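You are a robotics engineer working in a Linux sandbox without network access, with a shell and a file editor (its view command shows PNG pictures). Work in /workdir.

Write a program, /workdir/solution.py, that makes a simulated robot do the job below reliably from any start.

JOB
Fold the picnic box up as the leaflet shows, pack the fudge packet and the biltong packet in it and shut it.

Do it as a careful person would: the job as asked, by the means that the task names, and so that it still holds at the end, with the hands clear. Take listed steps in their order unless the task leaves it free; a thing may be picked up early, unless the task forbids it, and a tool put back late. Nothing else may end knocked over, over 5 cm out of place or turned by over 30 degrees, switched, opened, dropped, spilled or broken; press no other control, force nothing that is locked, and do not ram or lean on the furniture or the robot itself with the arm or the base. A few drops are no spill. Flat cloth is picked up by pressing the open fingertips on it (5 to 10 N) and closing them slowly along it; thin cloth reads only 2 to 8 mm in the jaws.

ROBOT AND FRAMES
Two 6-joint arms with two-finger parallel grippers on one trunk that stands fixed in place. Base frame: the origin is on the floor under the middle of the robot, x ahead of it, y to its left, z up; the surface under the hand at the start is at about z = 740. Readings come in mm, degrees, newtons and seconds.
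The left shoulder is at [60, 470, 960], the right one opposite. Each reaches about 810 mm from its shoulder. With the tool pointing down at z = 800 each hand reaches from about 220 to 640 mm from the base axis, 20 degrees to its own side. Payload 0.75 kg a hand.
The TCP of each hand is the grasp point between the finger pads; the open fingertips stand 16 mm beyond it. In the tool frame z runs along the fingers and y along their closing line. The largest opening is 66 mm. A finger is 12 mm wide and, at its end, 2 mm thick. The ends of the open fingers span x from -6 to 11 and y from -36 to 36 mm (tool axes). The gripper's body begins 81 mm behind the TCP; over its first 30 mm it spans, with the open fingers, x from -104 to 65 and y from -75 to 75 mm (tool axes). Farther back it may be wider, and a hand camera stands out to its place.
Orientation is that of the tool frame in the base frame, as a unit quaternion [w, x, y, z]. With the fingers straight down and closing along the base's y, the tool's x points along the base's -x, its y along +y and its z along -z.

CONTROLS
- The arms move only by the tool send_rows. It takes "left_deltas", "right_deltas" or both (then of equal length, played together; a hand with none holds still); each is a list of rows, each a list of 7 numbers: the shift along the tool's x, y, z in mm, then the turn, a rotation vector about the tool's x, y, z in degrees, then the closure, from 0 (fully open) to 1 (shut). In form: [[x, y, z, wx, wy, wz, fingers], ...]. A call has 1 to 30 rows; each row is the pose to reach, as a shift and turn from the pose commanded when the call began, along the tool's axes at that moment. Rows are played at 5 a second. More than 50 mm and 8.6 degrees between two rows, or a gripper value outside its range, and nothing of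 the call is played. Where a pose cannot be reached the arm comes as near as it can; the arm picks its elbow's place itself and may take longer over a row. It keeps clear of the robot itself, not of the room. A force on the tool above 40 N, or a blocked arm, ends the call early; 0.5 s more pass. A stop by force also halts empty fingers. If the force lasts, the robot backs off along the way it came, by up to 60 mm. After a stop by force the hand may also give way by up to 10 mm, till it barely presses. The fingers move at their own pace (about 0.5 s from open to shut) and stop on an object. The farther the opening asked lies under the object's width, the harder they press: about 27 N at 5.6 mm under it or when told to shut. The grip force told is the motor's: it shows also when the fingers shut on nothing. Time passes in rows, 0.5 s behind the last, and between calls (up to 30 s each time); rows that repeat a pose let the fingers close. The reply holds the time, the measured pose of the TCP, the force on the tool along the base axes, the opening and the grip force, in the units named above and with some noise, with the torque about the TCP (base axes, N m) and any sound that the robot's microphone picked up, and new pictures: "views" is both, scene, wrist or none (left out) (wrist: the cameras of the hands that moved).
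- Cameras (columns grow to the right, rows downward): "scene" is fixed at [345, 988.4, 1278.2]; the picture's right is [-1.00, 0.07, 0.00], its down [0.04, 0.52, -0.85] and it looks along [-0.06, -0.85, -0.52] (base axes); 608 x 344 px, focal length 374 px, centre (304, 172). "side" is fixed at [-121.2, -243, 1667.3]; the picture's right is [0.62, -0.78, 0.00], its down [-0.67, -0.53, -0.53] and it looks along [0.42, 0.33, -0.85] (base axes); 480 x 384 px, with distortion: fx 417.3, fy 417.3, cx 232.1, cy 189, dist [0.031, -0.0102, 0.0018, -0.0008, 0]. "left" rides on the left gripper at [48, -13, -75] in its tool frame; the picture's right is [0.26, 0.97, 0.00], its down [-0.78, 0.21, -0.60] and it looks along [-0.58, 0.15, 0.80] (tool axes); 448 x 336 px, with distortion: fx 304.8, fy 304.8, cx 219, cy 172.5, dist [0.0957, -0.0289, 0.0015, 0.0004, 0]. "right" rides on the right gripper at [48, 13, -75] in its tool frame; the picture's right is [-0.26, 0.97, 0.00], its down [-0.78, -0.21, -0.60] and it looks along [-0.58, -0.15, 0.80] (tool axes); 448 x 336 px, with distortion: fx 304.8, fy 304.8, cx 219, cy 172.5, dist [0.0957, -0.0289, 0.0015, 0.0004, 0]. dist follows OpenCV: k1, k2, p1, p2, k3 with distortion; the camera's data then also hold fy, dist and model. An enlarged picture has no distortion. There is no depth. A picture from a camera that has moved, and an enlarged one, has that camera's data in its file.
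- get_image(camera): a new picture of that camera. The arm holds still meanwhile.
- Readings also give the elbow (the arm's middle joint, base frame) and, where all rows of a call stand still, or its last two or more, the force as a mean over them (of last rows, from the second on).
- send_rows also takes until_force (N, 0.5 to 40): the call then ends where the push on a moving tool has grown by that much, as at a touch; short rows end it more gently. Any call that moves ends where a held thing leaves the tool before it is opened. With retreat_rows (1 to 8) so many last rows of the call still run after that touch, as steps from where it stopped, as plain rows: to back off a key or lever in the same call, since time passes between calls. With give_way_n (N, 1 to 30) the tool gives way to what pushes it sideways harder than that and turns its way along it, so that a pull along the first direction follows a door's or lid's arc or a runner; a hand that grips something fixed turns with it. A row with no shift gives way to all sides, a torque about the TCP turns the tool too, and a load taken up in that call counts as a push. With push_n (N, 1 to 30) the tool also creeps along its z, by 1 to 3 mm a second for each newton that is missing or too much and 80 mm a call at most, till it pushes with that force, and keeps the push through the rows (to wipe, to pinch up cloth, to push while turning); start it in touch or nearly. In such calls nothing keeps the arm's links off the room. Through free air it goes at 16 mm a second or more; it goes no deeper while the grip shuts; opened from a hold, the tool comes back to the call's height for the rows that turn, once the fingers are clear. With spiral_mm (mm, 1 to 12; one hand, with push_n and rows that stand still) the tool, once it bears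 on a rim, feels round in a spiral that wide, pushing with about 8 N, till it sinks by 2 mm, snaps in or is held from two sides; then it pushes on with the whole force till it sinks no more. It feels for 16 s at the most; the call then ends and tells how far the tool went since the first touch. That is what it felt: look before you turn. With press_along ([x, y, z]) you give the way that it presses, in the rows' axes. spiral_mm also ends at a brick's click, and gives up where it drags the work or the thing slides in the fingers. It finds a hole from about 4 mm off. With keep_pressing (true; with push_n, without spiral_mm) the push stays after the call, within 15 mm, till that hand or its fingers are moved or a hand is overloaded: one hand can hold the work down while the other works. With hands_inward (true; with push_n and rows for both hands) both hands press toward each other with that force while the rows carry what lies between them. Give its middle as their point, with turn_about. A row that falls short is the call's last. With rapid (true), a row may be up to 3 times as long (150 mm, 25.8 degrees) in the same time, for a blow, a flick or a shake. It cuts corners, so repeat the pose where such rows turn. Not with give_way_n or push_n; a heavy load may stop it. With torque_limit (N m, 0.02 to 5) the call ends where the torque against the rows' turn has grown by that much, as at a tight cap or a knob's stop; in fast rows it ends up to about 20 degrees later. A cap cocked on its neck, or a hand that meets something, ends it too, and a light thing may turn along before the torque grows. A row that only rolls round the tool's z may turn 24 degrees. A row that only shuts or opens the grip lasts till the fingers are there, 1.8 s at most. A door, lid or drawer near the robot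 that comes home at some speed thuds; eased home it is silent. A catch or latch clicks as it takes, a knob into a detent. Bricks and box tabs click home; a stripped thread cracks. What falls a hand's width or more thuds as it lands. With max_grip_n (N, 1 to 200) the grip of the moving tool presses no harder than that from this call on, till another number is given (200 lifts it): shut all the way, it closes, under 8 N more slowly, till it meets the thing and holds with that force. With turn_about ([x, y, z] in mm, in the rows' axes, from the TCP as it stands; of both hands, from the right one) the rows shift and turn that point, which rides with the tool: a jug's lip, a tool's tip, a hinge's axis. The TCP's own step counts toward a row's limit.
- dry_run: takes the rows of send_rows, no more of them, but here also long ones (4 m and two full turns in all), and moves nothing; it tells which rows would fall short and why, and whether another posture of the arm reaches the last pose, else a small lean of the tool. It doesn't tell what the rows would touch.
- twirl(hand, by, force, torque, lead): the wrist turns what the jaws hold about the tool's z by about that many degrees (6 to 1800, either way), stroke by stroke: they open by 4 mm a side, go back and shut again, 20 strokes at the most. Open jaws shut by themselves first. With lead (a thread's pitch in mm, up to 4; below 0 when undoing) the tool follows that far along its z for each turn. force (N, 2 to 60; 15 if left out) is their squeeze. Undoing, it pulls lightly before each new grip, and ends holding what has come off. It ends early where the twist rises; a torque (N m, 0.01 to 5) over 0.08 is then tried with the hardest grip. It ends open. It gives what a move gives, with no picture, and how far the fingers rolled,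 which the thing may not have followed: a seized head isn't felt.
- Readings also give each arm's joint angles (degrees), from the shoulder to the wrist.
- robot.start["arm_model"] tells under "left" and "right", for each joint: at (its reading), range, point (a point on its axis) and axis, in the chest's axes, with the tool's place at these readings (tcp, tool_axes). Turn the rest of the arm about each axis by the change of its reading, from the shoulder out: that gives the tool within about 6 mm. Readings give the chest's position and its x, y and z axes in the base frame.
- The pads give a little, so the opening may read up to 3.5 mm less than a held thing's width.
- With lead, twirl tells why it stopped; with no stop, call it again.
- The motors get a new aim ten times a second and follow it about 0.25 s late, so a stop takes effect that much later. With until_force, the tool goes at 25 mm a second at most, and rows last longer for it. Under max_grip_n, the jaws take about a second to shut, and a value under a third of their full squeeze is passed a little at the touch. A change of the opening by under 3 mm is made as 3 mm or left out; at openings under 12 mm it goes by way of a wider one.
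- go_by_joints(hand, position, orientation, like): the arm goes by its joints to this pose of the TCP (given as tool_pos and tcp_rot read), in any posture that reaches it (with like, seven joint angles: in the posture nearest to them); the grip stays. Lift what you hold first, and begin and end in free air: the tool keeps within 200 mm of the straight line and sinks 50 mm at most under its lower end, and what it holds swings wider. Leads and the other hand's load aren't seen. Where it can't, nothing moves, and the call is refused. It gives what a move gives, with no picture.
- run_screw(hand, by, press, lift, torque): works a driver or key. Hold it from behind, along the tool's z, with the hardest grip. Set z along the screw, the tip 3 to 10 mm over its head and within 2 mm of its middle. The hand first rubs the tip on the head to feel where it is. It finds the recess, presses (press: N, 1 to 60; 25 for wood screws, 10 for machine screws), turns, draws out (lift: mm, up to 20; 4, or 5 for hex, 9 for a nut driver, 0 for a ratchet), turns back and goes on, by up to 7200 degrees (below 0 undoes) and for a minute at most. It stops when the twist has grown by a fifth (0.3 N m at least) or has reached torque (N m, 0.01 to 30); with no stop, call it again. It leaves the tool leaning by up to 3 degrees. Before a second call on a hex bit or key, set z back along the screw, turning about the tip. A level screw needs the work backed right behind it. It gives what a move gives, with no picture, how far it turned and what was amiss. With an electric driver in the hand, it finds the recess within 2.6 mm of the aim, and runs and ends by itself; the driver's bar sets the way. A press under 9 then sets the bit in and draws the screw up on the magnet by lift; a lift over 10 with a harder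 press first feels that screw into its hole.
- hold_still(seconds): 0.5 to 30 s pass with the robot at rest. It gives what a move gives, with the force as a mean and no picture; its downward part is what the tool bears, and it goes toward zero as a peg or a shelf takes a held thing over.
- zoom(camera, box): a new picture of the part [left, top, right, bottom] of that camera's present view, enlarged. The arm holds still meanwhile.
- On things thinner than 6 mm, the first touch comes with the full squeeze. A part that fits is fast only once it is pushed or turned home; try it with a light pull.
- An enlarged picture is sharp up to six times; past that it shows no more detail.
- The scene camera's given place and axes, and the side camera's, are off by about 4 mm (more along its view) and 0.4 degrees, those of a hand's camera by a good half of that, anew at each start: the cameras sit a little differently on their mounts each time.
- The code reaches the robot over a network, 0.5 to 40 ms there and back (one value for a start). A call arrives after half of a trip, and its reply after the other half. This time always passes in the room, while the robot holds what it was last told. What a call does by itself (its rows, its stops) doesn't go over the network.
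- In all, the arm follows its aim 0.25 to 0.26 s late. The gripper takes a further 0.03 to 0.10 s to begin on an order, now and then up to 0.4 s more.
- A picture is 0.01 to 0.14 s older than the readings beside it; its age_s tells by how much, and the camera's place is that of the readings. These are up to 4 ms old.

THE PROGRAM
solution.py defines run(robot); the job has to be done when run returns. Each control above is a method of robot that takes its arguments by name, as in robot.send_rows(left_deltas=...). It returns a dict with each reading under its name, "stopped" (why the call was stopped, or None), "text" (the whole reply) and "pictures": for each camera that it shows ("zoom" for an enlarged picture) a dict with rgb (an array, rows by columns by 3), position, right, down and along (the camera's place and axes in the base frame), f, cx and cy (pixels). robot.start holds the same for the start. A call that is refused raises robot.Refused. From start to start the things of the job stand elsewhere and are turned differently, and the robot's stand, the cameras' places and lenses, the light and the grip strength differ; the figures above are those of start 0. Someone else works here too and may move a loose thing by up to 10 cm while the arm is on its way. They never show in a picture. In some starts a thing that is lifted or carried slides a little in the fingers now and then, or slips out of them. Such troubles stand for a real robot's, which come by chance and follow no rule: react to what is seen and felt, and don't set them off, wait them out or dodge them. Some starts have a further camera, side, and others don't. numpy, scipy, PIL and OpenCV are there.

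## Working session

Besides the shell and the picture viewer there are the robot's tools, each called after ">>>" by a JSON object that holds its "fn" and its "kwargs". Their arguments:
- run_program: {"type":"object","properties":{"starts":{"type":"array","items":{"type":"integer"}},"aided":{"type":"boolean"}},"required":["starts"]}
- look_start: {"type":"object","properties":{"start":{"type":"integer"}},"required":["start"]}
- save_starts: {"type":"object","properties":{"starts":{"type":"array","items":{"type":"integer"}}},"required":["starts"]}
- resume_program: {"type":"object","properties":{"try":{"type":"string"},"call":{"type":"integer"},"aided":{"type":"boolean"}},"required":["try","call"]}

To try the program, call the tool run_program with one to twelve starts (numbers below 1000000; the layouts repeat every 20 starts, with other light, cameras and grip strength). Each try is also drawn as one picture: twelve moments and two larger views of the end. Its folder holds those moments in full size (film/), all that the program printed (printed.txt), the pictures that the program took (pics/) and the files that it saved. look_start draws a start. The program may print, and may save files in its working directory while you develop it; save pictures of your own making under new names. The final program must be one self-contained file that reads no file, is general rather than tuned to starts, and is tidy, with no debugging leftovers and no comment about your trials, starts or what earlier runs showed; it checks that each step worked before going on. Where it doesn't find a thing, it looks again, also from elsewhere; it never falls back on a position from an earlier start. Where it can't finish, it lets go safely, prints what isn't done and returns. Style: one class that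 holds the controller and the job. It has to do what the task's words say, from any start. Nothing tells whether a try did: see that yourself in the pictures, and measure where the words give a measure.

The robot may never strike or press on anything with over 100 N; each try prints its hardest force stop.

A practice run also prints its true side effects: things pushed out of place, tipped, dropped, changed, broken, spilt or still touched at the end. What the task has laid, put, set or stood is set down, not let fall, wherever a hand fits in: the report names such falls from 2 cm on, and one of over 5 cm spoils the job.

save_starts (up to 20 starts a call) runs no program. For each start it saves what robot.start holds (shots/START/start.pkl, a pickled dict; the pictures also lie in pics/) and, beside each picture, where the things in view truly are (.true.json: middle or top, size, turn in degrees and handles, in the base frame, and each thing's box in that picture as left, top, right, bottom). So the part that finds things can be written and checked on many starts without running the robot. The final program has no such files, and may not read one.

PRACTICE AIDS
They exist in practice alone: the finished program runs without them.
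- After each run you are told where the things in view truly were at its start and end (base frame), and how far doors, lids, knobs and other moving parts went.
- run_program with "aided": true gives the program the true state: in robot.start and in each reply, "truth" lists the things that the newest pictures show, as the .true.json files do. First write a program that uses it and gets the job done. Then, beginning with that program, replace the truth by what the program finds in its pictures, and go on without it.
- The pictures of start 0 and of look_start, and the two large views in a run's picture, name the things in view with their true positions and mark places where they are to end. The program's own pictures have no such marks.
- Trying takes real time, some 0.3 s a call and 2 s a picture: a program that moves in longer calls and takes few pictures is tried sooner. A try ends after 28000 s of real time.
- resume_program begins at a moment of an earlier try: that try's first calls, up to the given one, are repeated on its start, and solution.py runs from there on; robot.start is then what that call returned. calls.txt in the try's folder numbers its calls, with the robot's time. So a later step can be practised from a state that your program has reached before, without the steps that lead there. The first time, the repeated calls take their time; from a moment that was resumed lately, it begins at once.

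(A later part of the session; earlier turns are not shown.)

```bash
                 (-3, 16, 39, 29, 1, 3), (-2, 15, 34, 23, 2, 2), (-2, 15, 29, 18, 3, 1), (-2, 15, 25, 15.5, 3, 0))
        for part in (spans[first:5], spans[5:8], spans[8:11], spans[11:]):
            self.move(arm, *[to(inside(v, z), self.tool(atan2(far_z - z, far_v - v)), min(WIDEST, math.hypot(far_v - v, far_z - z)), -push * outward - press * UP)
                             for v, z, far_v, far_z, push, press in part], finger=-1)
            self.note("roll", arm, -1)  # dbg
        self.move(arm, *[to(inside(v, 15), self.tool(lean), gap, -2 * outward) for v, lean, gap in ((-5.9, -6, 28.6), (-9.8, -12, 32.2))], finger=-1)
        self.move(arm, *[to(inside(-9.8 + 9.8 * share, 15), self.tool(12 * share - 12), gap, 4 * UP - 2 * outward) for share, gap in (
            (0, 22), (0.1, 18), (0.25, 14), (0.4, 11), (0.6, 7.5), (0.8, 7.5), (1, 7.5), (1, 7.5))], finger=-1)
        self.note("pinch", arm, -1)  # dbg
        for press in (12, 20, 26):
            if not self.clicked:
                self.move(arm, to(inside(3.4, 13), self.tool(), force=-2 * outward - press * UP))
                self.note("pressed", arm, 0, press, self.clicked)  # dbg
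        self.move(arm, to(force=-2 * outward))
        self.play((arm, self.still(arm, 2, 26)))

    def locked(self):
        return self.clicked and self.folds["front wall"] > 80

    def lid_edge_height(self):
        return self.panels(self.box, self.folds)[-1][:, 2].min() - TABLE

    def swing_lid(self, crease_flap):
        """Take the lid by its flap, stand the back wall up with it, and on the way back bend the flap in."""
        arm, outward = self.left, self.way(0, 1)
        wall, lid, flap = (self.folds[name] for name in ("back wall", "lid", "flap"))
        arc = self.arc(0, 144.7, outward)

        def pose(wall, lid, flap, pull=0):
            point = self.on_lid(wall, lid, 173.4) + 16 * self.way(0, cos(wall + lid + flap), sin(wall + lid + flap))
            return to(point, self.tool(wall + lid + flap - 90), force=pull * self.way(0, cos(wall + lid), sin(wall + lid)))

        if flap > 30:
            point, rotation = pose(wall, lid, flap)[:2]
            self.hop((arm, point - 45 * rotation[:, 2], rotation, 33, 0))
            self.move(arm, to(point), mm=10)
            self.play((arm, self.still(arm, 4, 0)))
        else:
            rest = 1.24 * wall + lid + 0.2 * flap
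            self.hop((arm, arc(0, 225) + 9 * UP, self.tool(-15), 50, 1))
            if rest < 2:
                if not self.prise(arm, 1, arc, outward, 216.8, 0, (4, 5)):
                    raise RuntimeError("the lid slips off the finger")
                rest = 5
            self.move(arm, to(arc(0, 229) + 3 * UP, self.tool(-28)), to(arc(0, 217 - 98 * sin(rest)) + 2 * UP, force=-1.5 * outward), finger=1, mm=8)
            self.move(arm, *[to(arc(angle, radius), self.tool(lean), force=NONE) for angle, radius, lean in (
                (rest + 3, 208, -35), (14, 204, -42), (24, 198, -48), (36, 190, -52)) if angle > rest], finger=1, mm=14)
            self.move(arm, *[to(arc(36, 190), gap=gap) for gap in (38, 26, 14, 4, 0, 0, 0)], finger=1)
        self.note("flap gripped", arm, 0)  # dbg
        self.check_grip(arm, 1, 8, "the flap")
        flap = flap if flap > 30 else 0
        if crease_flap:
            self.move(arm, pose(10, 20, flap, 2), pose(25, 18, flap * 0.8, 3), pose(45, 10, flap * 0.6, 3), mm=22)
            self.move(arm, pose(35, 8, 75), pose(12, 5, 105), pose(8, 4, 130))
            self.call("hold_still", seconds=2)
            self.note("flap", arm, 0)  # dbg
        else:
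            self.move(arm, pose(0, 37, 0), pose(10, 32, 0, 4), pose(25, 22, 0, 5), pose(45, 10, 0, 4), pose(70, 4, 0, 3), pose(90, 0, 0, 2), mm=22)
            self.call("hold_still", seconds=1)
            self.note("back up", arm, 0)  # dbg
            self.move(arm, pose(60, 5, 35), pose(35, 8, 75), pose(12, 5, 105), pose(8, 4, 130))
            self.call("hold_still", seconds=2)
        self.move(arm, pose(20, 6, 95), pose(33, 10, 66))
        self.play((arm, self.still(arm, 2, 33)))
        point, rotation = self.tip_pose(arm)
        self.move(arm, to(point - 55 * rotation[:, 2]))

    def raise_back(self, y, again):
        held = (self.right, (0, 58, CARD), (33, 0, 0), 0, 0)
        self.station(y, [held, (self.left, (0, 370, 0), (-15, 0, 0), 50, 1)], WATCH_LID)
        self.expected = {"back wall": 11, "lid": 10, "flap": 65}
        self.hold(*held[:3], -18 * UP)
        self.swing_lid(again)
        self.creased.add("back wall")

    def fold_wing(self, k):
        """One hand presses the lid flat while the other folds a wing."""
        name, gap = f"{FAR_NEAR[k]} wing", 50 if k > 0 else 62
        self.station(WING_Y, [(self.right, (0, 205, CARD), (37, 0, -90), 0, 0), (self.left, (134.7 * k, 245, 0), (0, 4 if k > 0 else -2.5, 90), gap, -k)],
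                     WATCH_LID)
        wall, lid = self.folds["back wall"], self.folds["lid"]
        self.expected = {name: 95, "back wall": 1, "lid": 2}
        self.hop((self.right, self.on_lid(wall, lid, 60, -22), self.tool(37, 0, -90), 0, 0))
        self.move(self.right, *[to(self.on_lid(wall * s, lid * s, 60, -CARD / 2)) for s in np.linspace(1, 0, 6)], to(force=self.way(4 * k, 0, -20)), mm=12)
        self.fold_over(name, self.left, k, (82.2 * k, 245), 44.5, gap, 164)
        self.rise(self.left)

    # ---- The packets ----

    def grasp_for(self, pick, put):
        """The tool's rotations, leaning as little as can be, that take a packet at one pose and set it down at another."""
        options = sorted(product((0, 12, -12, 24, -24), (0, 6, -6, 12, -12), (0, 180), (0, 180)), key=lambda o: abs(o[0]) + 3 * abs(o[1]))
        for pitch, roll, *flips in options:
            rotations = [rz(pose[2] + flip) @ ry(pitch) @ rx(tilt) @ DOWN for pose, flip, tilt in zip((pick, put), flips, (roll, 0))]
            points = [vec(*pose[:2], TABLE + 6) for pose in (pick, put)]
            if all(self.room_at(self.right, point + z * UP, rotation) > 4 for point, rotation in zip(points, rotations) for z in (0, 70)):
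                rolls = [self.row(self.right, point, rotation, 0)[0][5] for point, rotation in zip(points, rotations)]
                if abs(rolls[0] - rolls[1]) < 135 and norm(unrot(rotations[0].T @ rotations[1])) < 110 and np.trace(rotations[0].T @ rotations[1]) > 0:
                    return rotations
        return None

    @staticmethod
    def overlap(pose, size, other, other_size):
        """Whether two rectangles on the table, each given by its pose and size, overlap."""
        rectangles = [(tuple(p[:2].tolist()), tuple(float(side) for side in s[:2]), float(p[2])) for p, s in ((pose, size), (other, other_size))]
        return cv2.rotatedRectangleIntersection(*rectangles)[0] != cv2.INTERSECT_NONE

    def carry(self, name, put, floor, height):
        """Pick a packet up, carry it this high and set it down at a pose."""
        arm, width = self.right, PACKETS[name][1]
        for _ in range(4):
            pick = self.packets[name]
            rotations = self.grasp_for(pick, put)
            if not rotations:
                raise RuntimeError(f"the {name} packet is out of reach")
            self.hop((arm, vec(*pick[:2], TABLE + 55), rotations[0], WIDEST, 0))
            view = self.view_of(arm, self.call("get_image", camera=arm.name)["pictures"][arm.name])
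            if not self.find_packet(name, [view], 40):
                self.seek_packet(name)
            elif norm(self.packets[name] - pick) < 8:
                break
        else:
            raise RuntimeError(f"the {name} packet is not under the hand")
        pick = self.packets[name]
        turn = rz(pick[2] - atan2(rotations[0][1, 0], rotations[0][0, 0]))
        low = TABLE + 6 + 33 * abs(rotations[0][2, 1])
        self.move(arm, to(vec(*pick[:2], TABLE + 34), self.aligned(rotations[0], pick[2])), mm=10)
        self.settle(arm)
        self.move(arm, to(vec(*pick[:2], low)), mm=8)
        self.play((arm, self.still(arm, 8, 0)), max_grip_n=PACKET_GRIP)
        self.note("gripped", arm, 0)  # dbg
        weight = UP * 1.0
        for aims in ([to(vec(*pick[:2], low + min(height, 28)), force=weight)],
                     [to(vec(*pick[:2], low + min(height, 28)) * 0.6 + vec(*put[:2], low + min(height, 28)) * 0.4 * 0 + vec(*pick[:2], low + min(height, 28)) * 0.4, rotations[1])],
                     [to(vec(*pick[:2], low + height)), to(vec(*put[:2], low + height))]):
            self.check_grip(arm, width - 6, width + 6, f"the {name} packet")
            self.move(arm, *aims, mm=15)
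        self.settle(arm)
        self.check_grip(arm, width - 6, width + 6, f"the {name} packet")
        self.move(arm, to(vec(*put[:2], low + floor + 6)), to(vec(*put[:2], low + floor - 1), force=NONE), mm=8)
        self.note("set down", arm, 0)  # dbg
        self.packets[name] = put
        self.play((arm, self.still(arm, 3, width + 10)))
        self.move(arm, to(vec(*put[:2], TABLE + 90)), mm=15, max_grip_n=200)

E
echo
```

```text
(no output)
```

```bash
cd /workdir; ls; ls src dev; wc -l src/*
```

```text
__pycache__
dev
pics
runs
shots
solution.py
src
start0
dev:
_st.py
an.py
arm.py
ba.py
blank.png
blank_raw.png
cal.py
e1.py
e10.py
e11.py
e12.py
e13.py
e14.py
e15.py
e16.py
e17.py
e18.py
e19.py
e2.py
e20.py
e21.py
e22.py
e23.py
e24.py
e25.py
e26.py
e27.py
e28.py
e29.py
e3.py
e30.py
e31.py
e32.py
e33.py
e34.py
e4.py
e40.py
e41.py
e5.py
e6.py
e7.py
e8.py
e9.py
geo.py
kin.py
lay.py
lib.py
loc
m.png
m2.png
mk
mont.py
prim.py
rs
scene0.png
scene12.png
scene18.png
scene6.png
show
sim.py
st1.py
st2.py
st3.py
st4.py
st5.py
states.py
stiff.py
strk.py
summ.py
sw.sh
t.py
tab.py
tail.py
tv.py
tv2.py
vis.py
x1.py

src:
p1.py
p2.py
p3.py
p4.py
p5.py
p6.py
  154 src/p1.py
   92 src/p2.py
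  144 src/p3.py
  270 src/p4.py
  145 src/p5.py
  372 src/p6.py
 1177 total
```

```bash
cd /workdir; cat src/p1.py src/p2.py src/p3.py
```

```text
"""Fold the picnic box as its leaflet shows, pack the two packets in it and shut it.

Lengths are in mm, angles in degrees, forces in N. The box frame has its origin on the table under
the middle of the floor panel, u across the box (away from the robot), v toward the lid and z up.
"""
import math
import re
from functools import partial
from itertools import product
from types import SimpleNamespace

import cv2
import numpy as np
from scipy.optimize import least_squares
from scipy.spatial.distance import cdist
from scipy.spatial.transform import Rotation


def vec(*values):
    return np.array(values, float)


def sin(angle):
    return math.sin(math.radians(angle))


def cos(angle):
    return math.cos(math.radians(angle))


def atan2(y, x):
    return math.degrees(math.atan2(y, x))


def norm(v):
    return float(np.linalg.norm(v))


def rot(turn):
    """The matrix of a rotation vector."""
    return cv2.Rodrigues(np.radians(np.asarray(turn, float)))[0]


def unrot(matrix):
    """The rotation vector of a matrix."""
    axis = vec(matrix[2, 1] - matrix[1, 2], matrix[0, 2] - matrix[2, 0], matrix[1, 0] - matrix[0, 1]) / 2
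    return axis * atan2(norm(axis), (np.trace(matrix) - 1) / 2) / max(norm(axis), 1e-12)


def rx(angle):
    return rot((angle, 0, 0))


def ry(angle):
    return rot((0, angle, 0))


def rz(angle):
    return rot((0, 0, angle))


def to(point=None, rotation=None, gap=None, force=None):
    """A waypoint of a fingertip, with the force that it is to exert. What is left out stays as it was."""
    return point, rotation, gap, force


def mirrored(outline, across=1, along=1):
    return [(u * across, v * along) for u, v in outline]


def cuboid(low, high, count=2):
    """Points along the edges of a cuboid."""
    grid = np.stack(np.meshgrid(*[np.linspace(0, 1, count)] * 3), -1).reshape(-1, 3)
    return vec(*low) + grid[(grid % 1 == 0).sum(1) >= 2] * (vec(*high) - vec(*low))


TABLE = 740.0
NONE, UP = vec(0, 0, 0), vec(0, 0, 1)
DOWN = np.diag([-1.0, 1.0, -1.0])

# The arms: six joints, soft and with friction.
JOINT_RANGE = vec((-175, 175), (-104, 70), (2, 178), (-175, 175), (-105, 126), (-175, 175))
UPPER_ARM, FOREARM, HAND = vec(60, 0, 300), 300.0, 200.0
STIFFNESS = np.radians(vec(60, 265, 227, 60, 45, 10.4))  # N m per degree
FRICTION = vec(0.3, 0.68, 0.3, 0.1, 0.2, 0.3)  # degrees by which a joint trails its command
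SAG = vec(0, 0.8, 0.5, 0, -0.15, 0)
WIDEST = 66.0
HAND_SHAPE = np.vstack([
    cuboid((-22, -75, -111), (27, 75, -81), 9),
    cuboid((-104, -24, -152), (-25, 24, -104), 5),
    cuboid((-32, -35, -230), (32, 35, -120), 5),
    *[np.linspace((tip, 35 * side, 16), (root, 61 * side, -75), 8)
      for side in (1, -1) for tip, root in ((-2.5, -20), (7.5, 25))]])
FINGER = vec(*[(x, y, z) for z, xs, ys in ((17, (-4, 9), (32, 37)), (-40, (-20, 25), (32, 55))) for x in xs for y in ys])
HAND_CAMERA = cuboid((39, 3, -97), (62, 23, -68), 3)
SHELF_FRONT, SHELF_BOTTOM, SHELF_TOP = 158.0, 790.0, 833.0
KEEP_OUT = 19.0  # the robot's own margin round its shelf
LEAFLET_LEAN, LEAFLET_HEIGHT = 0.364, 270.0
# Spread of what is calibrated: joint zeros, shoulder place, camera place, camera turn.
CALIBRATION_MEAN = vec(0, 0, 0, 0, 0, 0, 6, 0, 2.5, 0, 0, 0, 0, 0, 0)
CALIBRATION_SPREAD = vec(1, 1, 1, 3, 3, 3, 4, 4, 4, 2.5, 2.5, 2.5, 0.25, 0.25, 0.25)

# The blank. Each panel: its parent, a point on its crease, the crease's axis and its outline.
CARD = 2.8
SIDE = [(86.5, -88.3), (139.7, -88.3), (139.7, 88.3), (86.5, 88.3)]
EAR = [(89.5, 88.2), (137.7, 88.2), (137.7, 128), (127.7, 147.5), (89.5, 147.5)]
WING = [(82.2, 151), (90, 152.5), (99.5, 158.5), (109, 169), (118, 183), (126.7, 200), (126.7, 293), (82.2, 310.5)]
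INNER = [(30, -202.5), (32.5, -205.3), (63.5, -205.3), (66, -202.5), (81.5, -202.5), (83.7, -151.3)]
PANELS = {
    "floor": (None, None, None, [(-86.5, -91.5), (86.5, -91.5), (86.5, 91.7), (-86.5, 91.7)]),
    "far side": ("floor", (86.5, 0), (0, -1), SIDE),
    "near side": ("floor", (-86.5, 0), (0, 1), mirrored(SIDE, -1)),
    "far back ear": ("far side", (0, 88.2), (1, 0), EAR),
    "near back ear": ("near side", (0, 88.2), (1, 0), mirrored(EAR, -1)),
    "far front ear": ("far side", (0, -88.2), (-1, 0), mirrored(EAR, 1, -1)),
    "near front ear": ("near side", (0, -88.2), (-1, 0), mirrored(EAR, -1, -1)),
    "front wall": ("floor", (0, -91.5), (-1, 0), [(-88, -144.5), (88, -144.5), (88, -91.5), (-88, -91.5)]),
    "wall top": ("front wall", (0, -144.5), (-1, 0), [(-84, -151.3), (84, -151.3), (84, -144.5), (-84, -144.5)]),
    "inner wall": ("wall top", (0, -151.3), (-1, 0), INNER + mirrored(INNER, -1)[::-1]),
    "back wall": ("floor", (0, 91.7), (1, 0), [(-86.5, 91.7), (86.5, 91.7), (86.5, 144.7), (-86.5, 144.7)]),
    "lid": ("back wall", (0, 144.7), (1, 0), [(-82.2, 144.7), (82.2, 144.7), (82.2, 318.1), (-82.2, 318.1)]),
    "far wing": ("lid", (82.2, 0), (0, -1), WING),
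    "near wing": ("lid", (-82.2, 0), (0, 1), mirrored(WING, -1)),
    "flap": ("lid", (0, 318.1), (1, 0), [(-77.5, 318.1), (77.5, 318.1), (65.7, 361.5), (-65.7, 361.5)]),
}
FAR_NEAR = {1: "far", -1: "near"}
PACKETS = {"biltong": vec(120, 50, 22), "fudge": vec(110, 45, 22)}
PACKET_PLACES = {"biltong": 32, "fudge": -34}  # u of each packet in the box
PACKET_GRIP = 5.5

# The box's y while the tray is folded, while the wings are, and while it is packed and shut.
# The packets wait beyond PARKING_Y.
TRAY_Y, WING_Y, PACKING_Y, PARKING_Y = 75.0, -82.0, -45.0, -190.0
# The v of the left and of the right hand while they look at a part of the box.
WATCH_TRAY, WATCH_FRONT, WATCH_LID = (170, -170), (170, -260), (400, 0)


class PicnicBoxJob:
    """The controller of both arms, the reading of the hand cameras and the job itself."""

    def __init__(self, robot):
        self.robot = robot
        self.reading = robot.start
        self.left, self.right = self.arms = [self.new_arm("left", 1), self.new_arm("right", -1)]
        self.rims = {name: self.rim_points(panel[3]) for name, panel in PANELS.items()}
        self.surveys = []
        self.leaflet_x, self.edge_x, self.end_y = math.inf, -math.inf, -math.inf  # the free part of the table
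        self.box = None  # x, y and yaw of the box frame
        self.folds = {name: 0.0 for name in PANELS if name != "floor"}
        self.expected = {}  # the folds that were worked on since the last look
        self.views, self.watched = [], None
        self.packets = {}  # x, y and yaw of each
        self.creased, self.clicked = set(), False

    # ---- Kinematics ----

    def new_arm(self, name, side):
        picture = self.robot.start["pictures"][name]
        arm = SimpleNamespace(name=name, side=side, shoulder=vec(60, 470 * side, 960), fix=CALIBRATION_MEAN.copy(),
                              gap=WIDEST, trim=-SAG, green=None)
        point, rotation = self.read_pose(arm)
        left, _, right = np.linalg.svd(np.stack([picture["right"], picture["down"], picture["along"]], 1))
        arm.mount = rotation.T @ (picture["position"] - point), rotation.T @ left @ right
        self.resync(arm)
        return arm

    def read_pose(self, arm):
        w, x, y, z = self.reading[arm.name + "_tcp_rot"]
        return vec(*self.reading[arm.name + "_tool_pos"]), Rotation.from_quat([x, y, z, w]).as_matrix()

    def read_joints(self, arm):
        return self.inverse(arm, *self.read_pose(arm))

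    @staticmethod
    def links(arm, q):
        """The tool's pose for these joint angles, with each joint's axis and a point on it."""
        base = rz(q[0])
        elbow = arm.shoulder + base @ ry(q[1]) @ UPPER_ARM
        fore = base @ ry(q[1] + q[2])
        wrist = elbow + fore[:, 2] * FOREARM
        twist = fore @ rz(q[3])
        tool = twist @ ry(q[4]) @ rz(q[5])
        axes = [UP, base[:, 1], base[:, 1], fore[:, 2], twist[:, 1], tool[:, 2]]
        return wrist + tool[:, 2] * HAND, tool, axes, [arm.shoulder, arm.shoulder, elbow, wrist, wrist, wrist]

    @staticmethod
    def inverse(arm, point, rotation):
        x, y, z = point - rotation[:, 2] * HAND - arm.shoulder
        upper, offset = norm(UPPER_ARM), atan2(UPPER_ARM[0], UPPER_ARM[2])
        bend = (x * x + y * y + z * z - upper ** 2 - FOREARM ** 2) / (2 * upper * FOREARM)
        if abs(bend) > 1:
            raise RuntimeError(f"the {arm.name} arm does not reach that far")
        bend = math.degrees(math.acos(bend))
        rise = atan2(math.hypot(x, y), z) - atan2(FOREARM * sin(bend), upper + FOREARM * cos(bend))
        wrist = (rz(atan2(y, x)) @ ry(rise + bend)).T @ rotation
        return vec(atan2(y, x), rise - offset, bend + offset, atan2(wrist[1, 2], wrist[0, 2]),
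                   atan2(math.hypot(wrist[0, 2], wrist[1, 2]), wrist[2, 2]), atan2(wrist[2, 1], -wrist[2, 0]))

    def true_pose(self, arm, q, fix=None):
        """Where the tool truly is when the motors read these angles."""
        fix = arm.fix if fix is None else fix
        point, rotation = self.links(arm, q + fix[:6])[:2]
        return point + fix[6:9], rotation

    def joints_for(self, arm, point, rotation):
        q = self.inverse(arm, point - arm.fix[6:9], rotation) - arm.fix[:6]
        if (q < JOINT_RANGE[:, 0] + 2).any() or (q > JOINT_RANGE[:, 1] - 2).any():
            raise RuntimeError(f"a joint of the {arm.name} arm would be at its end")
        return q

    @staticmethod
    def tip(finger=0, gap=0.0):
        """The tip of a finger (+1 or -1 along the tool's y) or, with 0, the point between both tips."""
        return vec(2.5, finger * gap / 2, 16)

    def tip_pose(self, arm, finger=0, q=None):
        """The place of a fingertip and the tool's rotation: as aimed at, or at the given joint angles."""
        point, rotation = self.true_pose(arm, arm.q if q is None else q)
        return point + rotation @ self.tip(finger, arm.gap), rotation

    def tip_error(self, arm, finger=0):
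        return self.tip_pose(arm, finger, self.read_joints(arm))[0] - self.tip_pose(arm, finger)[0]

    def hand_points(self, arm, q, true=True):
        point, rotation = self.true_pose(arm, q) if true else self.links(arm, q)[:2]
        return point + np.vstack([HAND_SHAPE, HAND_CAMERA * (1, -arm.side, 1)]) @ rotation.T

    def room(self, arm, q):
        """How many mm this posture has to spare toward the robot's shelf and the leaflets."""
        def from_shelf(points):
            ahead, beyond = points[:, 0] - SHELF_FRONT, np.maximum(points[:, 2] - SHELF_TOP, SHELF_BOTTOM - points[:, 2])
            return np.where((ahead > 0) & (beyond > 0), np.hypot(ahead, beyond), np.maximum(ahead, beyond)).min()

        points = self.hand_points(arm, q)
        height = points[:, 2] - TABLE
        leaflet = np.maximum(self.leaflet_x + LEAFLET_LEAN * height - points[:, 0], height - LEAFLET_HEIGHT).min()
        return min(from_shelf(self.hand_points(arm, q, False)) - KEEP_OUT, from_shelf(points) - 6, leaflet - 6)

    def room_at(self, arm, point, rotation, finger=0, gap=0.0):
        """The same for a pose of a fingertip, with the arm's reach counted in."""
        try:
            q = self.joints_for(arm, point - rotation @ self.tip(finger, gap), rotation)
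        except RuntimeError:
            return -100.0
        return min(self.room(arm, q), q[2] - 30, 67 - q[1], q[4] - 12)

    # ---- Moving the arms ----

    def call(self, control, **arguments):
        self.reading = getattr(self.robot, control)(**arguments)
        self.clicked |= "click" in str(self.reading.get("heard", ""))
        return self.reading

    def resync(self, arm):
        """Take the measured pose as both the aim and the command."""
        arm.command, arm.q = self.read_pose(arm), self.read_joints(arm)
        arm.force, arm.load, arm.trail, arm.zeroed = NONE, np.zeros(6), np.zeros(6), False

    def rezero(self, arm):
        """Command the present aim as an absolute pose, so that the rows start from a known one again."""
        arm.trim = -SAG
        arm.command = point, rotation = self.links(arm, arm.q + arm.trail * FRICTION + arm.trim)[:2]
        x, y, z, w = Rotation.from_matrix(rotation).as_quat().tolist()
        self.call("go_by_joints", hand=arm.name, position=point.tolist(), orientation=[w, x, y, z],
                  like=list(self.reading[arm.name + "_joint angles"]))
        arm.zeroed = True

    def row(self, arm, point, rotation, gap, force=NONE, finger=0):
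        """One step of a path: joint angles, opening, force, and how far that force bends the joints."""
        q = self.joints_for(arm, point - rotation @ self.tip(finger, gap), rotation)
        axes, pivots = self.links(arm, q + arm.fix[:6])[2:]
        torques = (np.cross(point - arm.fix[6:9] - np.array(pivots), force) * axes).sum(1) / 1000
        return q, gap, force, torques / STIFFNESS

    def line(self, arm, aims, finger=0, mm=25, newtons=5):
        """The rows that take a fingertip straight from waypoint to waypoint."""
        last, rows = (*self.tip_pose(arm, finger), arm.gap, arm.force), []
        for aim in aims:
            aim = [old if new is None else new for old, new in zip(last, aim)]
            shift, turn, widening, push = aim[0] - last[0], unrot(last[1].T @ aim[1]), aim[2] - last[2], aim[3] - last[3]
            count = math.ceil(max(1e-6, norm(shift) / mm, norm(turn) / 6.5, abs(widening) / 22, norm(push) / newtons))
            rows += [self.row(arm, last[0] + shift * s, last[1] @ rot(turn * s), last[2] + widening * s, last[3] + push * s, finger)
                     for s in np.arange(1, count + 1) / count]
            last = aim
        return rows

    def swing(self, arm, start, end, gap):
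        """The rows that take the joints evenly from one posture to another."""
        poses = [self.links(arm, start + (end - start) * s)[:2] for s in np.linspace(0, 1, 9)]
        count = math.ceil(8 * max(max(1e-6, norm(b[0] - a[0]) / 40, norm(unrot(a[1].T @ b[1])) / 7.5) for a, b in zip(poses, poses[1:])))
        return [(start + (end - start) * s, gap, NONE, np.zeros(6)) for s in np.arange(1, count + 1) / count]

    def still(self, arm, count=1, gap=None):
        return [(arm.q, arm.gap if gap is None else gap, arm.force, arm.load)] * count

    def command_for(self, arm, row):
        """The pose to command so that the soft, sticky joints come to this row."""
        q, arm.gap, arm.force, load = row
        arm.trail = np.clip(arm.trail + (q + load - arm.q - arm.load) / 0.12, -1, 1)
        arm.q, arm.load = q, load
        return self.links(arm, q + load + arm.trail * FRICTION + arm.trim)[:2]

    def play(self, *moves, **options):
        """Play (arm, rows) pairs together. A stop raises, unless only a held thing left the fingers."""
        self.watched = None
        while any(rows for _, rows in moves):
            done, deltas, ends = 0, {arm.name + "_deltas": [] for arm, _ in moves}, []
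            starts = last = [arm.command for arm, _ in moves]
            while len(ends) <= 26 and any(rows[done:] for _, rows in moves):
                poses = [self.command_for(arm, (rows[done:] or self.still(arm))[0]) for arm, rows in moves]
                steps = [(b[0] - a[0], unrot(a[1].T @ b[1])) for a, b in zip(last, poses)]
                count = math.ceil(max(max(1e-6, norm(shift) / 48, norm(turn) / 8.4) for shift, turn in steps))
                for (arm, _), start, (point, rotation), (shift, turn) in zip(moves, starts, last, steps):
                    deltas[arm.name + "_deltas"] += [
                        [*(start[1].T @ (point + shift * s - start[0])).tolist(), *unrot(start[1].T @ rotation @ rot(turn * s)).tolist(),
                         float(np.clip(1 - arm.gap / WIDEST, 0, 1))] for s in np.arange(1, count + 1) / count]
                ends += [done] * count
                done, last = done + 1, poses
            final = not any(rows[done:] for _, rows in moves)
            reply = self.call("send_rows", **deltas, **{key: value for key, value in options.items() if final or key != "views"})
            for (arm, _), pose in zip(moves, last):
                arm.command = pose
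            if reply["stopped"] and "left the tool" in reply["stopped"]:
                for arm in self.arms:
                    arm.command, arm.zeroed = self.read_pose(arm), False
                done = ends[int(re.search(r"row (\d+)", reply["stopped"])[1]) - 1]
                moves = [(arm, next((rows[done:] for mover, rows in moves if mover is arm), None) or self.still(arm)) for arm in self.arms]
                continue
            trouble = reply["stopped"] or next((f"{key}: {value}" for key, value in reply.items() if "out of reach" in key), None)
            if trouble:
                for arm in self.arms:
                    self.resync(arm)
                raise RuntimeError(trouble)
            moves = [(arm, rows[done:]) for arm, rows in moves]

    def move(self, arm, *aims, finger=0, mm=25, newtons=5, **options):
        self.play((arm, self.line(arm, aims, finger, mm, newtons)), **options)

    def settle(self, *arms):
        """Trim the commands until the free hands have come to their aims."""
        for _ in range(3):
            off = [arm for arm in arms if norm(self.tip_error(arm)) > 1.2]
            if not off:
                return
            for arm in off:
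                lag = arm.q - self.read_joints(arm)
                lag *= np.abs(lag) > 0.08
                arm.trail = np.where(lag != 0, np.sign(lag), arm.trail)
                arm.trim = np.clip(arm.trim + 0.8 * lag, -2, 2)
            self.play(*[(arm, self.still(arm)) for arm in off])

    def free_height(self):
        """A height for the fingertips that clears the box."""
        top = TABLE if self.box is None else np.vstack(self.panels(self.box, self.folds))[:, 2].max()
        return max(top + 35, TABLE + 90)

    def rise(self, *arms):
        """Take the load off these hands and lift them straight up until they are clear."""
        moves, height = [], self.free_height()
        for arm in arms:
            point = min((self.tip_pose(arm, finger)[0] for finger in (1, -1)), key=lambda tip: tip[2])
            aims = [to(force=NONE)] * bool(arm.force.any())
            aims += [to(self.tip_pose(arm)[0] + UP * (height - point[2]))] * bool(point[2] < height - 8)
            moves.append((arm, self.line(arm, aims, newtons=10)))
        self.play(*moves)
        for arm in arms:
            if not arm.zeroed:
                self.rezero(arm)

    def fly(self, *goals, **options):
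        """Bring free hands, each given with a fingertip's pose, an opening and that finger, above the box to there."""
        self.rise(*[goal[0] for goal in goals])
        moves, height = [], self.free_height()
        for arm, point, rotation, gap, finger in goals:
            end = self.row(arm, vec(*point[:2], max(point[2], height)), rotation, gap, NONE, finger)[0]
            routes = [self.swing(arm, arm.q, end, gap)]
            for lift in (50, 100):
                middle, turned = self.true_pose(arm, (arm.q + end) / 2)
                if min(self.room(arm, row[0]) for row in routes[-1]) < 0:
                    via = self.joints_for(arm, middle + UP * lift, turned)
                    routes.append(self.swing(arm, arm.q, via, gap) + self.swing(arm, via, end, gap))
            moves.append((arm, routes[-1] + routes[-1][-1:]))
        self.play(*moves, **options)

    def hop(self, *goals):
        """The same, and then straight down to the pose."""
        self.fly(*goals)
        self.play(*[(arm, self.line(arm, [to(point)], finger, 20)) for arm, point, _, _, finger in goals])
        self.settle(*[goal[0] for goal in goals])
```

```bash
cd /workdir; cat src/p4.py
```

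```text
    # ---- The model of the box ----

    @staticmethod
    def rim_points(outline):
        """Points along a panel's outline: u, v, the rim's direction and its outward normal."""
        outline = np.array(outline, float)
        outward = np.sign(cv2.contourArea(outline.astype(np.float32), True))
        rows = []
        for start, end in zip(outline, np.roll(outline, -1, 0)):
            length = norm(end - start)
            way = (end - start) / length
            rows += [(*(start + way * s), *way, way[1] * outward, -way[0] * outward) for s in np.arange(3, length - 2.9, 5)]
        return np.array(rows)

    @staticmethod
    def panel_frames(box, folds):
        """For each panel the rotation and shift that take its flat u, v into the base frame."""
        frames = {"floor": (rz(box[2]), vec(box[0], box[1], TABLE + CARD / 2))}
        for name, (parent, crease, axis, _) in list(PANELS.items())[1:]:
            rotation, shift = frames[parent]
            turned = rotation @ rot(vec(*axis, 0) * folds[name])
            frames[name] = turned, shift + (rotation - turned) @ vec(*crease, 0)
        return frames

    def panels(self, box, folds):
        return [np.array(PANELS[name][3]) @ rotation[:, :2].T + shift
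                for name, (rotation, shift) in self.panel_frames(box, folds).items()]

    @staticmethod
    def packet_corners(name, pose, floor=TABLE):
        size = PACKETS[name]
        return [cuboid(size * (-0.5, -0.5, 0), size * (0.5, 0.5, 1)) @ rz(pose[2]).T + (pose[0], pose[1], floor)]

    def at(self, u, v, z, box=None):
        """A point of the box frame in the base frame."""
        x, y, yaw = self.box if box is None else box
        return vec(x, y, TABLE) + rz(yaw) @ vec(u, v, z)

    def way(self, u, v, z=0):
        return rz(self.box[2]) @ vec(u, v, z)

    def tool(self, lean=0, roll=0, turn=0, box=None):
        """Fingers down and closing along v; then turned about z, rolled toward +u and leant toward -v."""
        return rz((self.box if box is None else box)[2]) @ rx(lean) @ ry(roll) @ rz(turn) @ DOWN

    def arc(self, u, v, outward):
        """The function that gives a point of a panel's outer face from the panel's angle and the distance from its crease."""
        crease = self.at(u, v, CARD / 2)
        return lambda angle, radius: (crease + outward * (radius * cos(angle) + CARD / 2 * sin(angle))
                                      + UP * (radius * sin(angle) - CARD / 2 * cos(angle)))

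    def on_lid(self, wall, lid, along, out=0):
        """A point of the lid for these folds: along from its crease and out from its middle plane."""
        slope = wall + lid
        return self.at(0, 91.7 + 53 * cos(wall) + along * cos(slope) + out * sin(slope),
                       CARD / 2 + 53 * sin(wall) + along * sin(slope) - out * cos(slope))

    # ---- Pictures ----

    def camera_pose(self, arm, q, fix=None):
        fix = arm.fix if fix is None else fix
        point, rotation = self.true_pose(arm, q, fix)
        return point + rotation @ (arm.mount[0] + fix[9:12]), rotation @ arm.mount[1] @ rot(fix[12:15])

    def view_of(self, arm, picture):
        """Sort a hand camera's pixels by their colour, which is taken relative to that of the table."""
        rgb = cv2.GaussianBlur(picture["rgb"].astype(np.float32), (0, 0), 0.8) + 4
        warm, blue, light = np.log(rgb[..., 0] / rgb[..., 1]), np.log(rgb[..., 2] / rgb[..., 1]), rgb.max(2)
        greenish = (warm < -0.01) & (2 * warm + blue < -0.28) & (blue < -0.03) & (blue > -0.55) & (light > 70) & (light < 245)
        if greenish.mean() > 0.04 or arm.green is None:
            arm.green = np.median(warm[greenish]), np.median(blue[greenish])
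        warm, blue, lit = warm - arm.green[0], blue - arm.green[1], light > 48
        colours = {
            "table": lit & (warm < 0.09) & (blue < 0.13) & (blue > -0.2),
            "card": lit & ((warm > 0.24) | (light > 250) & (warm > 0.12)) & (warm < 0.66) & (blue < -0.03) & (blue > -0.9 * warm - 0.04),
            "white": (light > 150) & (warm > 0.07) & (warm < 0.34) & (blue > 0.06),
            "ground": lit & (warm > 0.6) & (blue < -0.45) & (blue < -0.6 * warm),
            "fudge": (light > 80) & (warm > 0.08) & (blue < -0.3) & (blue < 0.1 - 2.2 * warm),
            "biltong": lit & (warm > 0.62) & (blue > -0.22 * warm),
        }
        free = np.ones(light.shape, np.uint8)
        for finger in (1, -1):
            pixels = self.project(picture, (FINGER * (1, finger, 1) - arm.mount[0]) @ arm.mount[1])
            cv2.fillConvexPoly(free, cv2.convexHull(np.stack(pixels, 1).astype(np.int32)), 0)
        colours = {name: cv2.morphologyEx(mask * free, cv2.MORPH_OPEN, np.ones((3, 3))).astype(np.float32) for name, mask in colours.items()}
        q = self.read_joints(arm)
        view = SimpleNamespace(arm=arm, q=q, lens=picture, colours=colours, tint=(rgb[..., 0] - rgb[..., 1]) / (rgb.sum(2) + 40))
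        view.eye, view.axes = self.camera_pose(arm, q)
        return view

    @staticmethod
    def project(lens, rays):
        """The columns and rows of directions given in a camera's axes."""
        x, y = (rays[..., i] / np.maximum(rays[..., 2], 1e-3) for i in (0, 1))
        k1, k2, p1, p2, k3 = lens.get("dist", (0, 0, 0, 0, 0))
        r2 = np.minimum(x * x + y * y, 1.5)
        scale = 1 + r2 * (k1 + r2 * (k2 + r2 * k3))
        column = lens["cx"] - 0.5 + lens["f"] * (x * scale + 2 * p1 * x * y + p2 * (r2 + 2 * x * x))
        row = lens["cy"] - 0.5 + lens.get("fy", lens["f"]) * (y * scale + p1 * (r2 + 2 * y * y) + 2 * p2 * x * y)
        return [np.clip(a, -9999, 9999).astype(np.float32) for a in (column, row)]

    def sample(self, view, image, places):
        """What an image of this view shows at places (x, y) of the table; 0 outside the picture."""
        rays = (np.concatenate([places, np.full_like(places[..., :1], TABLE)], -1) - view.eye) @ view.axes
        return cv2.remap(image, *self.project(view.lens, rays), cv2.INTER_LINEAR)

    @staticmethod
    def shadow(eye, points):
        """The places of the table that these points hide from an eye."""
        return eye[:2] + (points[:, :2] - eye[:2]) * ((eye[2] - TABLE) / np.maximum(eye[2] - points[:, 2], 20))[:, None]

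    @staticmethod
    def grid(corner, shape, cell):
        return np.stack(np.meshgrid(np.arange(shape[1]), np.arange(shape[0])), -1) * float(cell) + corner

    @staticmethod
    def paint(outlines, corner, shape, cell):
        mask = np.zeros(shape, np.uint8)
        for outline in outlines:
            cv2.fillConvexPoly(mask, cv2.convexHull(np.round((outline - corner) / cell * 16).astype(np.int32)), 1, shift=4)
        return mask

    @staticmethod
    def evidence(view, thing):
        """For each pixel: +1 where it speaks for this thing, below 0 where it speaks against it."""
        colours = view.colours
        if thing == "card":
            return colours["card"] - colours["table"] - 0.5 * (colours["ground"] + colours["white"])
        own = cv2.morphologyEx(colours[thing], cv2.MORPH_CLOSE, np.ones((9, 9)))
        return own - (1 - own) * (colours["table"] + colours["ground"] + 0.5 * colours["card"])

    def match(self, views, thing, solids, guess, reach, turns, cell):
        """The pose (x, y, yaw) near a guess at which a shape covers most of its colour, and that area."""
        steps = int(reach / cell)
        shapes = [[[self.shadow(view.eye, solid) for solid in solids(guess + (0, 0, turn))] for turn in turns] for view in views]
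        extent = np.vstack([outline for by_view in shapes for shape in by_view for outline in shape])
        corner = extent.min(0) - cell
        size = tuple(((extent.max(0) - corner) / cell + 2).astype(int)[::-1])
        places = self.grid(corner - steps * cell, np.add(size, 2 * steps), cell)
        scores = 0
        for view, by_view in zip(views, shapes):
            seen = self.sample(view, self.evidence(view, thing), places)
            scores = scores + np.array([cv2.matchTemplate(seen, self.paint(shape, corner, size, cell).astype(np.float32), cv2.TM_CCORR)
                                        for shape in by_view]) * cell ** 2
        offsets = np.arange(-steps, steps + 1) * cell
        scores -= np.hypot(offsets, offsets[:, None]) + np.abs(turns)[:, None, None] * 0.5
        weights = np.exp((scores - scores.max()) / (12 * cell)) * (scores > scores.max() - 36 * cell)
        turn, row, column = np.unravel_index(scores.argmax(), scores.shape)
        near = np.ix_(*(np.arange(max(i - 3, 0), min(i + 4, n)) for i, n in zip((turn, row, column), scores.shape)))
        weights = weights[near] / weights[near].sum()
        return guess + [(weights * a).sum() for a in (offsets[near[2]], offsets[near[1]], np.asarray(turns)[near[0]])], scores.max()

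    def edges(self, view, box, folds, reach):
        """Where the picture shows card against table near the outline that the model throws on the table."""
        frames = self.panel_frames(box, folds)
        corner = box[:2] - 600
        covered = self.paint([self.shadow(view.eye, panel) for panel in self.panels(box, folds)], corner, (1200, 1200), 1)
        found = []
        for name, (rotation, shift) in frames.items():
            rim = self.rims[name]
            eye = rotation.T @ (view.eye - shift)
            rim_hidden = ((eye[:2] - rim[:, :2]) * rim[:, 4:6]).sum(1) < 0
            local = np.c_[rim[:, :2], rim_hidden * np.sign(eye[2]) * CARD / 2]
            points = local @ rotation.T + shift
            places = self.shadow(view.eye, points)
            along, out = (self.shadow(view.eye, points + rim[:, i:i + 2] @ rotation[:, :2].T) - places for i in (2, 4))
            normals = along[:, ::-1] * (1, -1) / np.linalg.norm(along, axis=1)[:, None]
            normals *= np.sign((normals * out).sum(1))[:, None]
            free = [covered[tuple(np.clip(places + normals * d - corner + 0.5, 0, 1199).astype(int).T[::-1])] == 0 for d in (3, 7)]
            keep = free[0] & free[1]
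            found.append(np.c_[np.full(keep.sum(), len(found)), local[keep], places[keep], normals[keep]])
        found = np.vstack(found)
        places, normals = found[:, 4:6], found[:, 6:8]
        rays = np.c_[places, np.full(len(places), TABLE)] - view.eye
        distance = np.linalg.norm(rays, axis=1)
        pixel = distance / view.lens["f"] / np.sqrt(1 - ((rays[:, :2] * normals).sum(1) / distance) ** 2)
        offsets = np.arange(-reach - 5, reach + 5.1, 0.5)
        lines = places[:, None] + (offsets * pixel[:, None])[..., None] * normals[:, None]
        tint, card, table = (self.sample(view, image, lines) for image in (view.tint, view.colours["card"], view.colours["table"]))
        step = (tint[:, 7:-13] - tint[:, 13:-7]) * (np.maximum(card[:, :-20], card[:, 4:-16]) > 0.5) * (np.maximum(table[:, 20:], table[:, 16:-4]) > 0.5)
        best = (step * np.exp(-(offsets[10:-10] / reach / 1.5) ** 2)).argmax(1)
        rows = np.arange(len(best))
        good = step[rows, best] > 0.02
        hits = lines[rows, best + 10]
        return SimpleNamespace(panel=found[good, 0].astype(int), local=found[good, 1:4], normals=normals[good], pixel=pixel[good],
                               rays=(np.c_[hits, np.full(len(hits), TABLE)] - view.eye)[good] @ view.axes)

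    def fit(self, views, box, folds, spread, reaches):
        """Fit the cameras' pose, the box's pose and the folds to the edges in these views.

        spread holds how unsure the first of these 6 + 3 + 14 numbers are; the others stay.
        """
        def state(x):
            moved = [SimpleNamespace(**{**vars(view), "eye": view.eye + x[:3], "axes": rot(x[3:6]) @ view.axes}) for view in views]
            x = np.r_[x, np.zeros(9 + len(folds) - len(x))]
            return moved, box + x[6:9], {name: angle + change for (name, angle), change in zip(folds.items(), x[9:])}

        def misses(x):
            moved, pose, angles = state(x)
            rotations, shifts = (np.array(a) for a in zip(*self.panel_frames(pose, angles).values()))
            return np.concatenate([
                ((self.shadow(view.eye, np.einsum("nij,nj->ni", rotations[edge.panel], edge.local) + shifts[edge.panel])
                  - self.shadow(view.eye, view.eye + edge.rays @ view.axes.T)) * edge.normals).sum(1) / edge.pixel
                for view, edge in zip(moved, seen)])

        x, prior = np.zeros(len(spread)), np.diag(1 / np.square(spread))
        for reach in reaches:
            moved, pose, angles = state(x)
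            seen = [self.edges(view, pose, angles, reach) for view in moved]
            miss = misses(x)
            if len(miss) < 15:
                return None
            slopes = np.stack([(misses(x + step) - miss) / 0.01 for step in np.eye(len(x)) * 0.01], 1)
            change = np.zeros(len(x))
            for width in np.maximum(0.7, reach / vec(3, 4, 6, 8, 10, 12)):
                left = miss + slopes @ change
                weights = 0.3 / width ** 2 / (1 + (left / width / 2) ** 2) ** 2
                information = slopes.T @ (slopes * weights[:, None])
                change -= np.linalg.solve(information + prior, slopes.T @ (weights * left) + prior @ (x + change))
            x += change
        moved, pose, angles = state(x)
        return SimpleNamespace(views=moved, box=pose, folds=angles, information=information, agreeing=int((np.abs(left) < 1.5).sum()),
                               unsure=np.sqrt(np.diag(np.linalg.inv(information + prior))),
                               wrong=np.mean([self.mismatch(view, pose, angles) for view in moved]))

    def mismatch(self, view, box, folds, slack=2):
        """The area in which a view shows table for the model's card, or card on the table beside it."""
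        corner, shape = box[:2] - (330, 330), (250, 220)
        places = self.grid(corner, shape, 3)
        model = self.paint([self.shadow(view.eye, panel) for panel in self.panels(box, folds)], corner, shape, 3)
        kernel = np.ones((2 * slack + 1,) * 2, np.uint8)
        beside = (cv2.dilate(model, np.ones((21, 21))) - cv2.dilate(model, kernel)) * (places[..., 0] < self.leaflet_x)
        wrong = (self.sample(view, view.colours["table"], places) > 0.9) * cv2.erode(model, kernel)
        wrong += (self.sample(view, view.colours["card"], places) > 0.9) * beside
        return 9.0 * cv2.erode(wrong.astype(np.uint8), np.ones((2, 2))).sum()

    # ---- Calibration on the flat blank ----

    def sight_blank(self, view, box):
        """Where a camera truly is relative to the flat blank, and how well each direction of that is known."""
        rough, area = self.match([view], "card", lambda pose: self.panels(pose, self.folds), box, 70, np.arange(-9, 10, 3), 4)
        fit = area > 3000 and self.fit([view], rough, self.folds, vec(15, 15, 15, 4, 4, 4), (24, 16, 10, 6, 4, 3))
        if not fit or fit.agreeing < 30 or fit.wrong > 1500:
            return None
        spread = np.linalg.inv(fit.information + np.eye(6) * 1e-6) + np.diag(vec(0.3, 0.3, 0.3, 0.06, 0.06, 0.06) ** 2)
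        return SimpleNamespace(view=view, eye=fit.views[0].eye, axes=fit.views[0].axes, box=fit.box,
                               weight=np.linalg.cholesky(np.linalg.inv(spread)).T)

    def adjust(self):
        """Find both arms' errors, and the blank's pose in each survey, that explain all sightings best."""
        def misses(x):
            rows = [(x[:30] - np.tile(CALIBRATION_MEAN, 2)) / np.tile(CALIBRATION_SPREAD, 2)]
            for survey, box in zip(self.surveys, x[30:].reshape(-1, 3)):
                for sight in survey.sights:
                    arm = sight.view.arm
                    eye, axes = self.camera_pose(arm, sight.view.q, x[:15] if arm is self.left else x[15:30])
                    back = rz(sight.box[2] - box[2])
                    eye = self.at(0, 0, 0, sight.box) + back @ (eye - self.at(0, 0, 0, box))
                    rows.append(sight.weight @ np.r_[eye - sight.eye, unrot(back @ axes @ sight.axes.T)])
            return np.concatenate(rows)

        start = np.concatenate([arm.fix for arm in self.arms] + [survey.box for survey in self.surveys])
        x = least_squares(misses, start, method="lm", max_nfev=8 * len(start)).x
        self.left.fix, self.right.fix = x[:15], x[15:30]
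        errors = iter(np.linalg.norm(misses(x)[30:].reshape(-1, 6), axis=1))
        for survey, box in zip(self.surveys, x[30:].reshape(-1, 3)):
            survey.box = box
            for sight in survey.sights:
                sight.error = next(errors)
```

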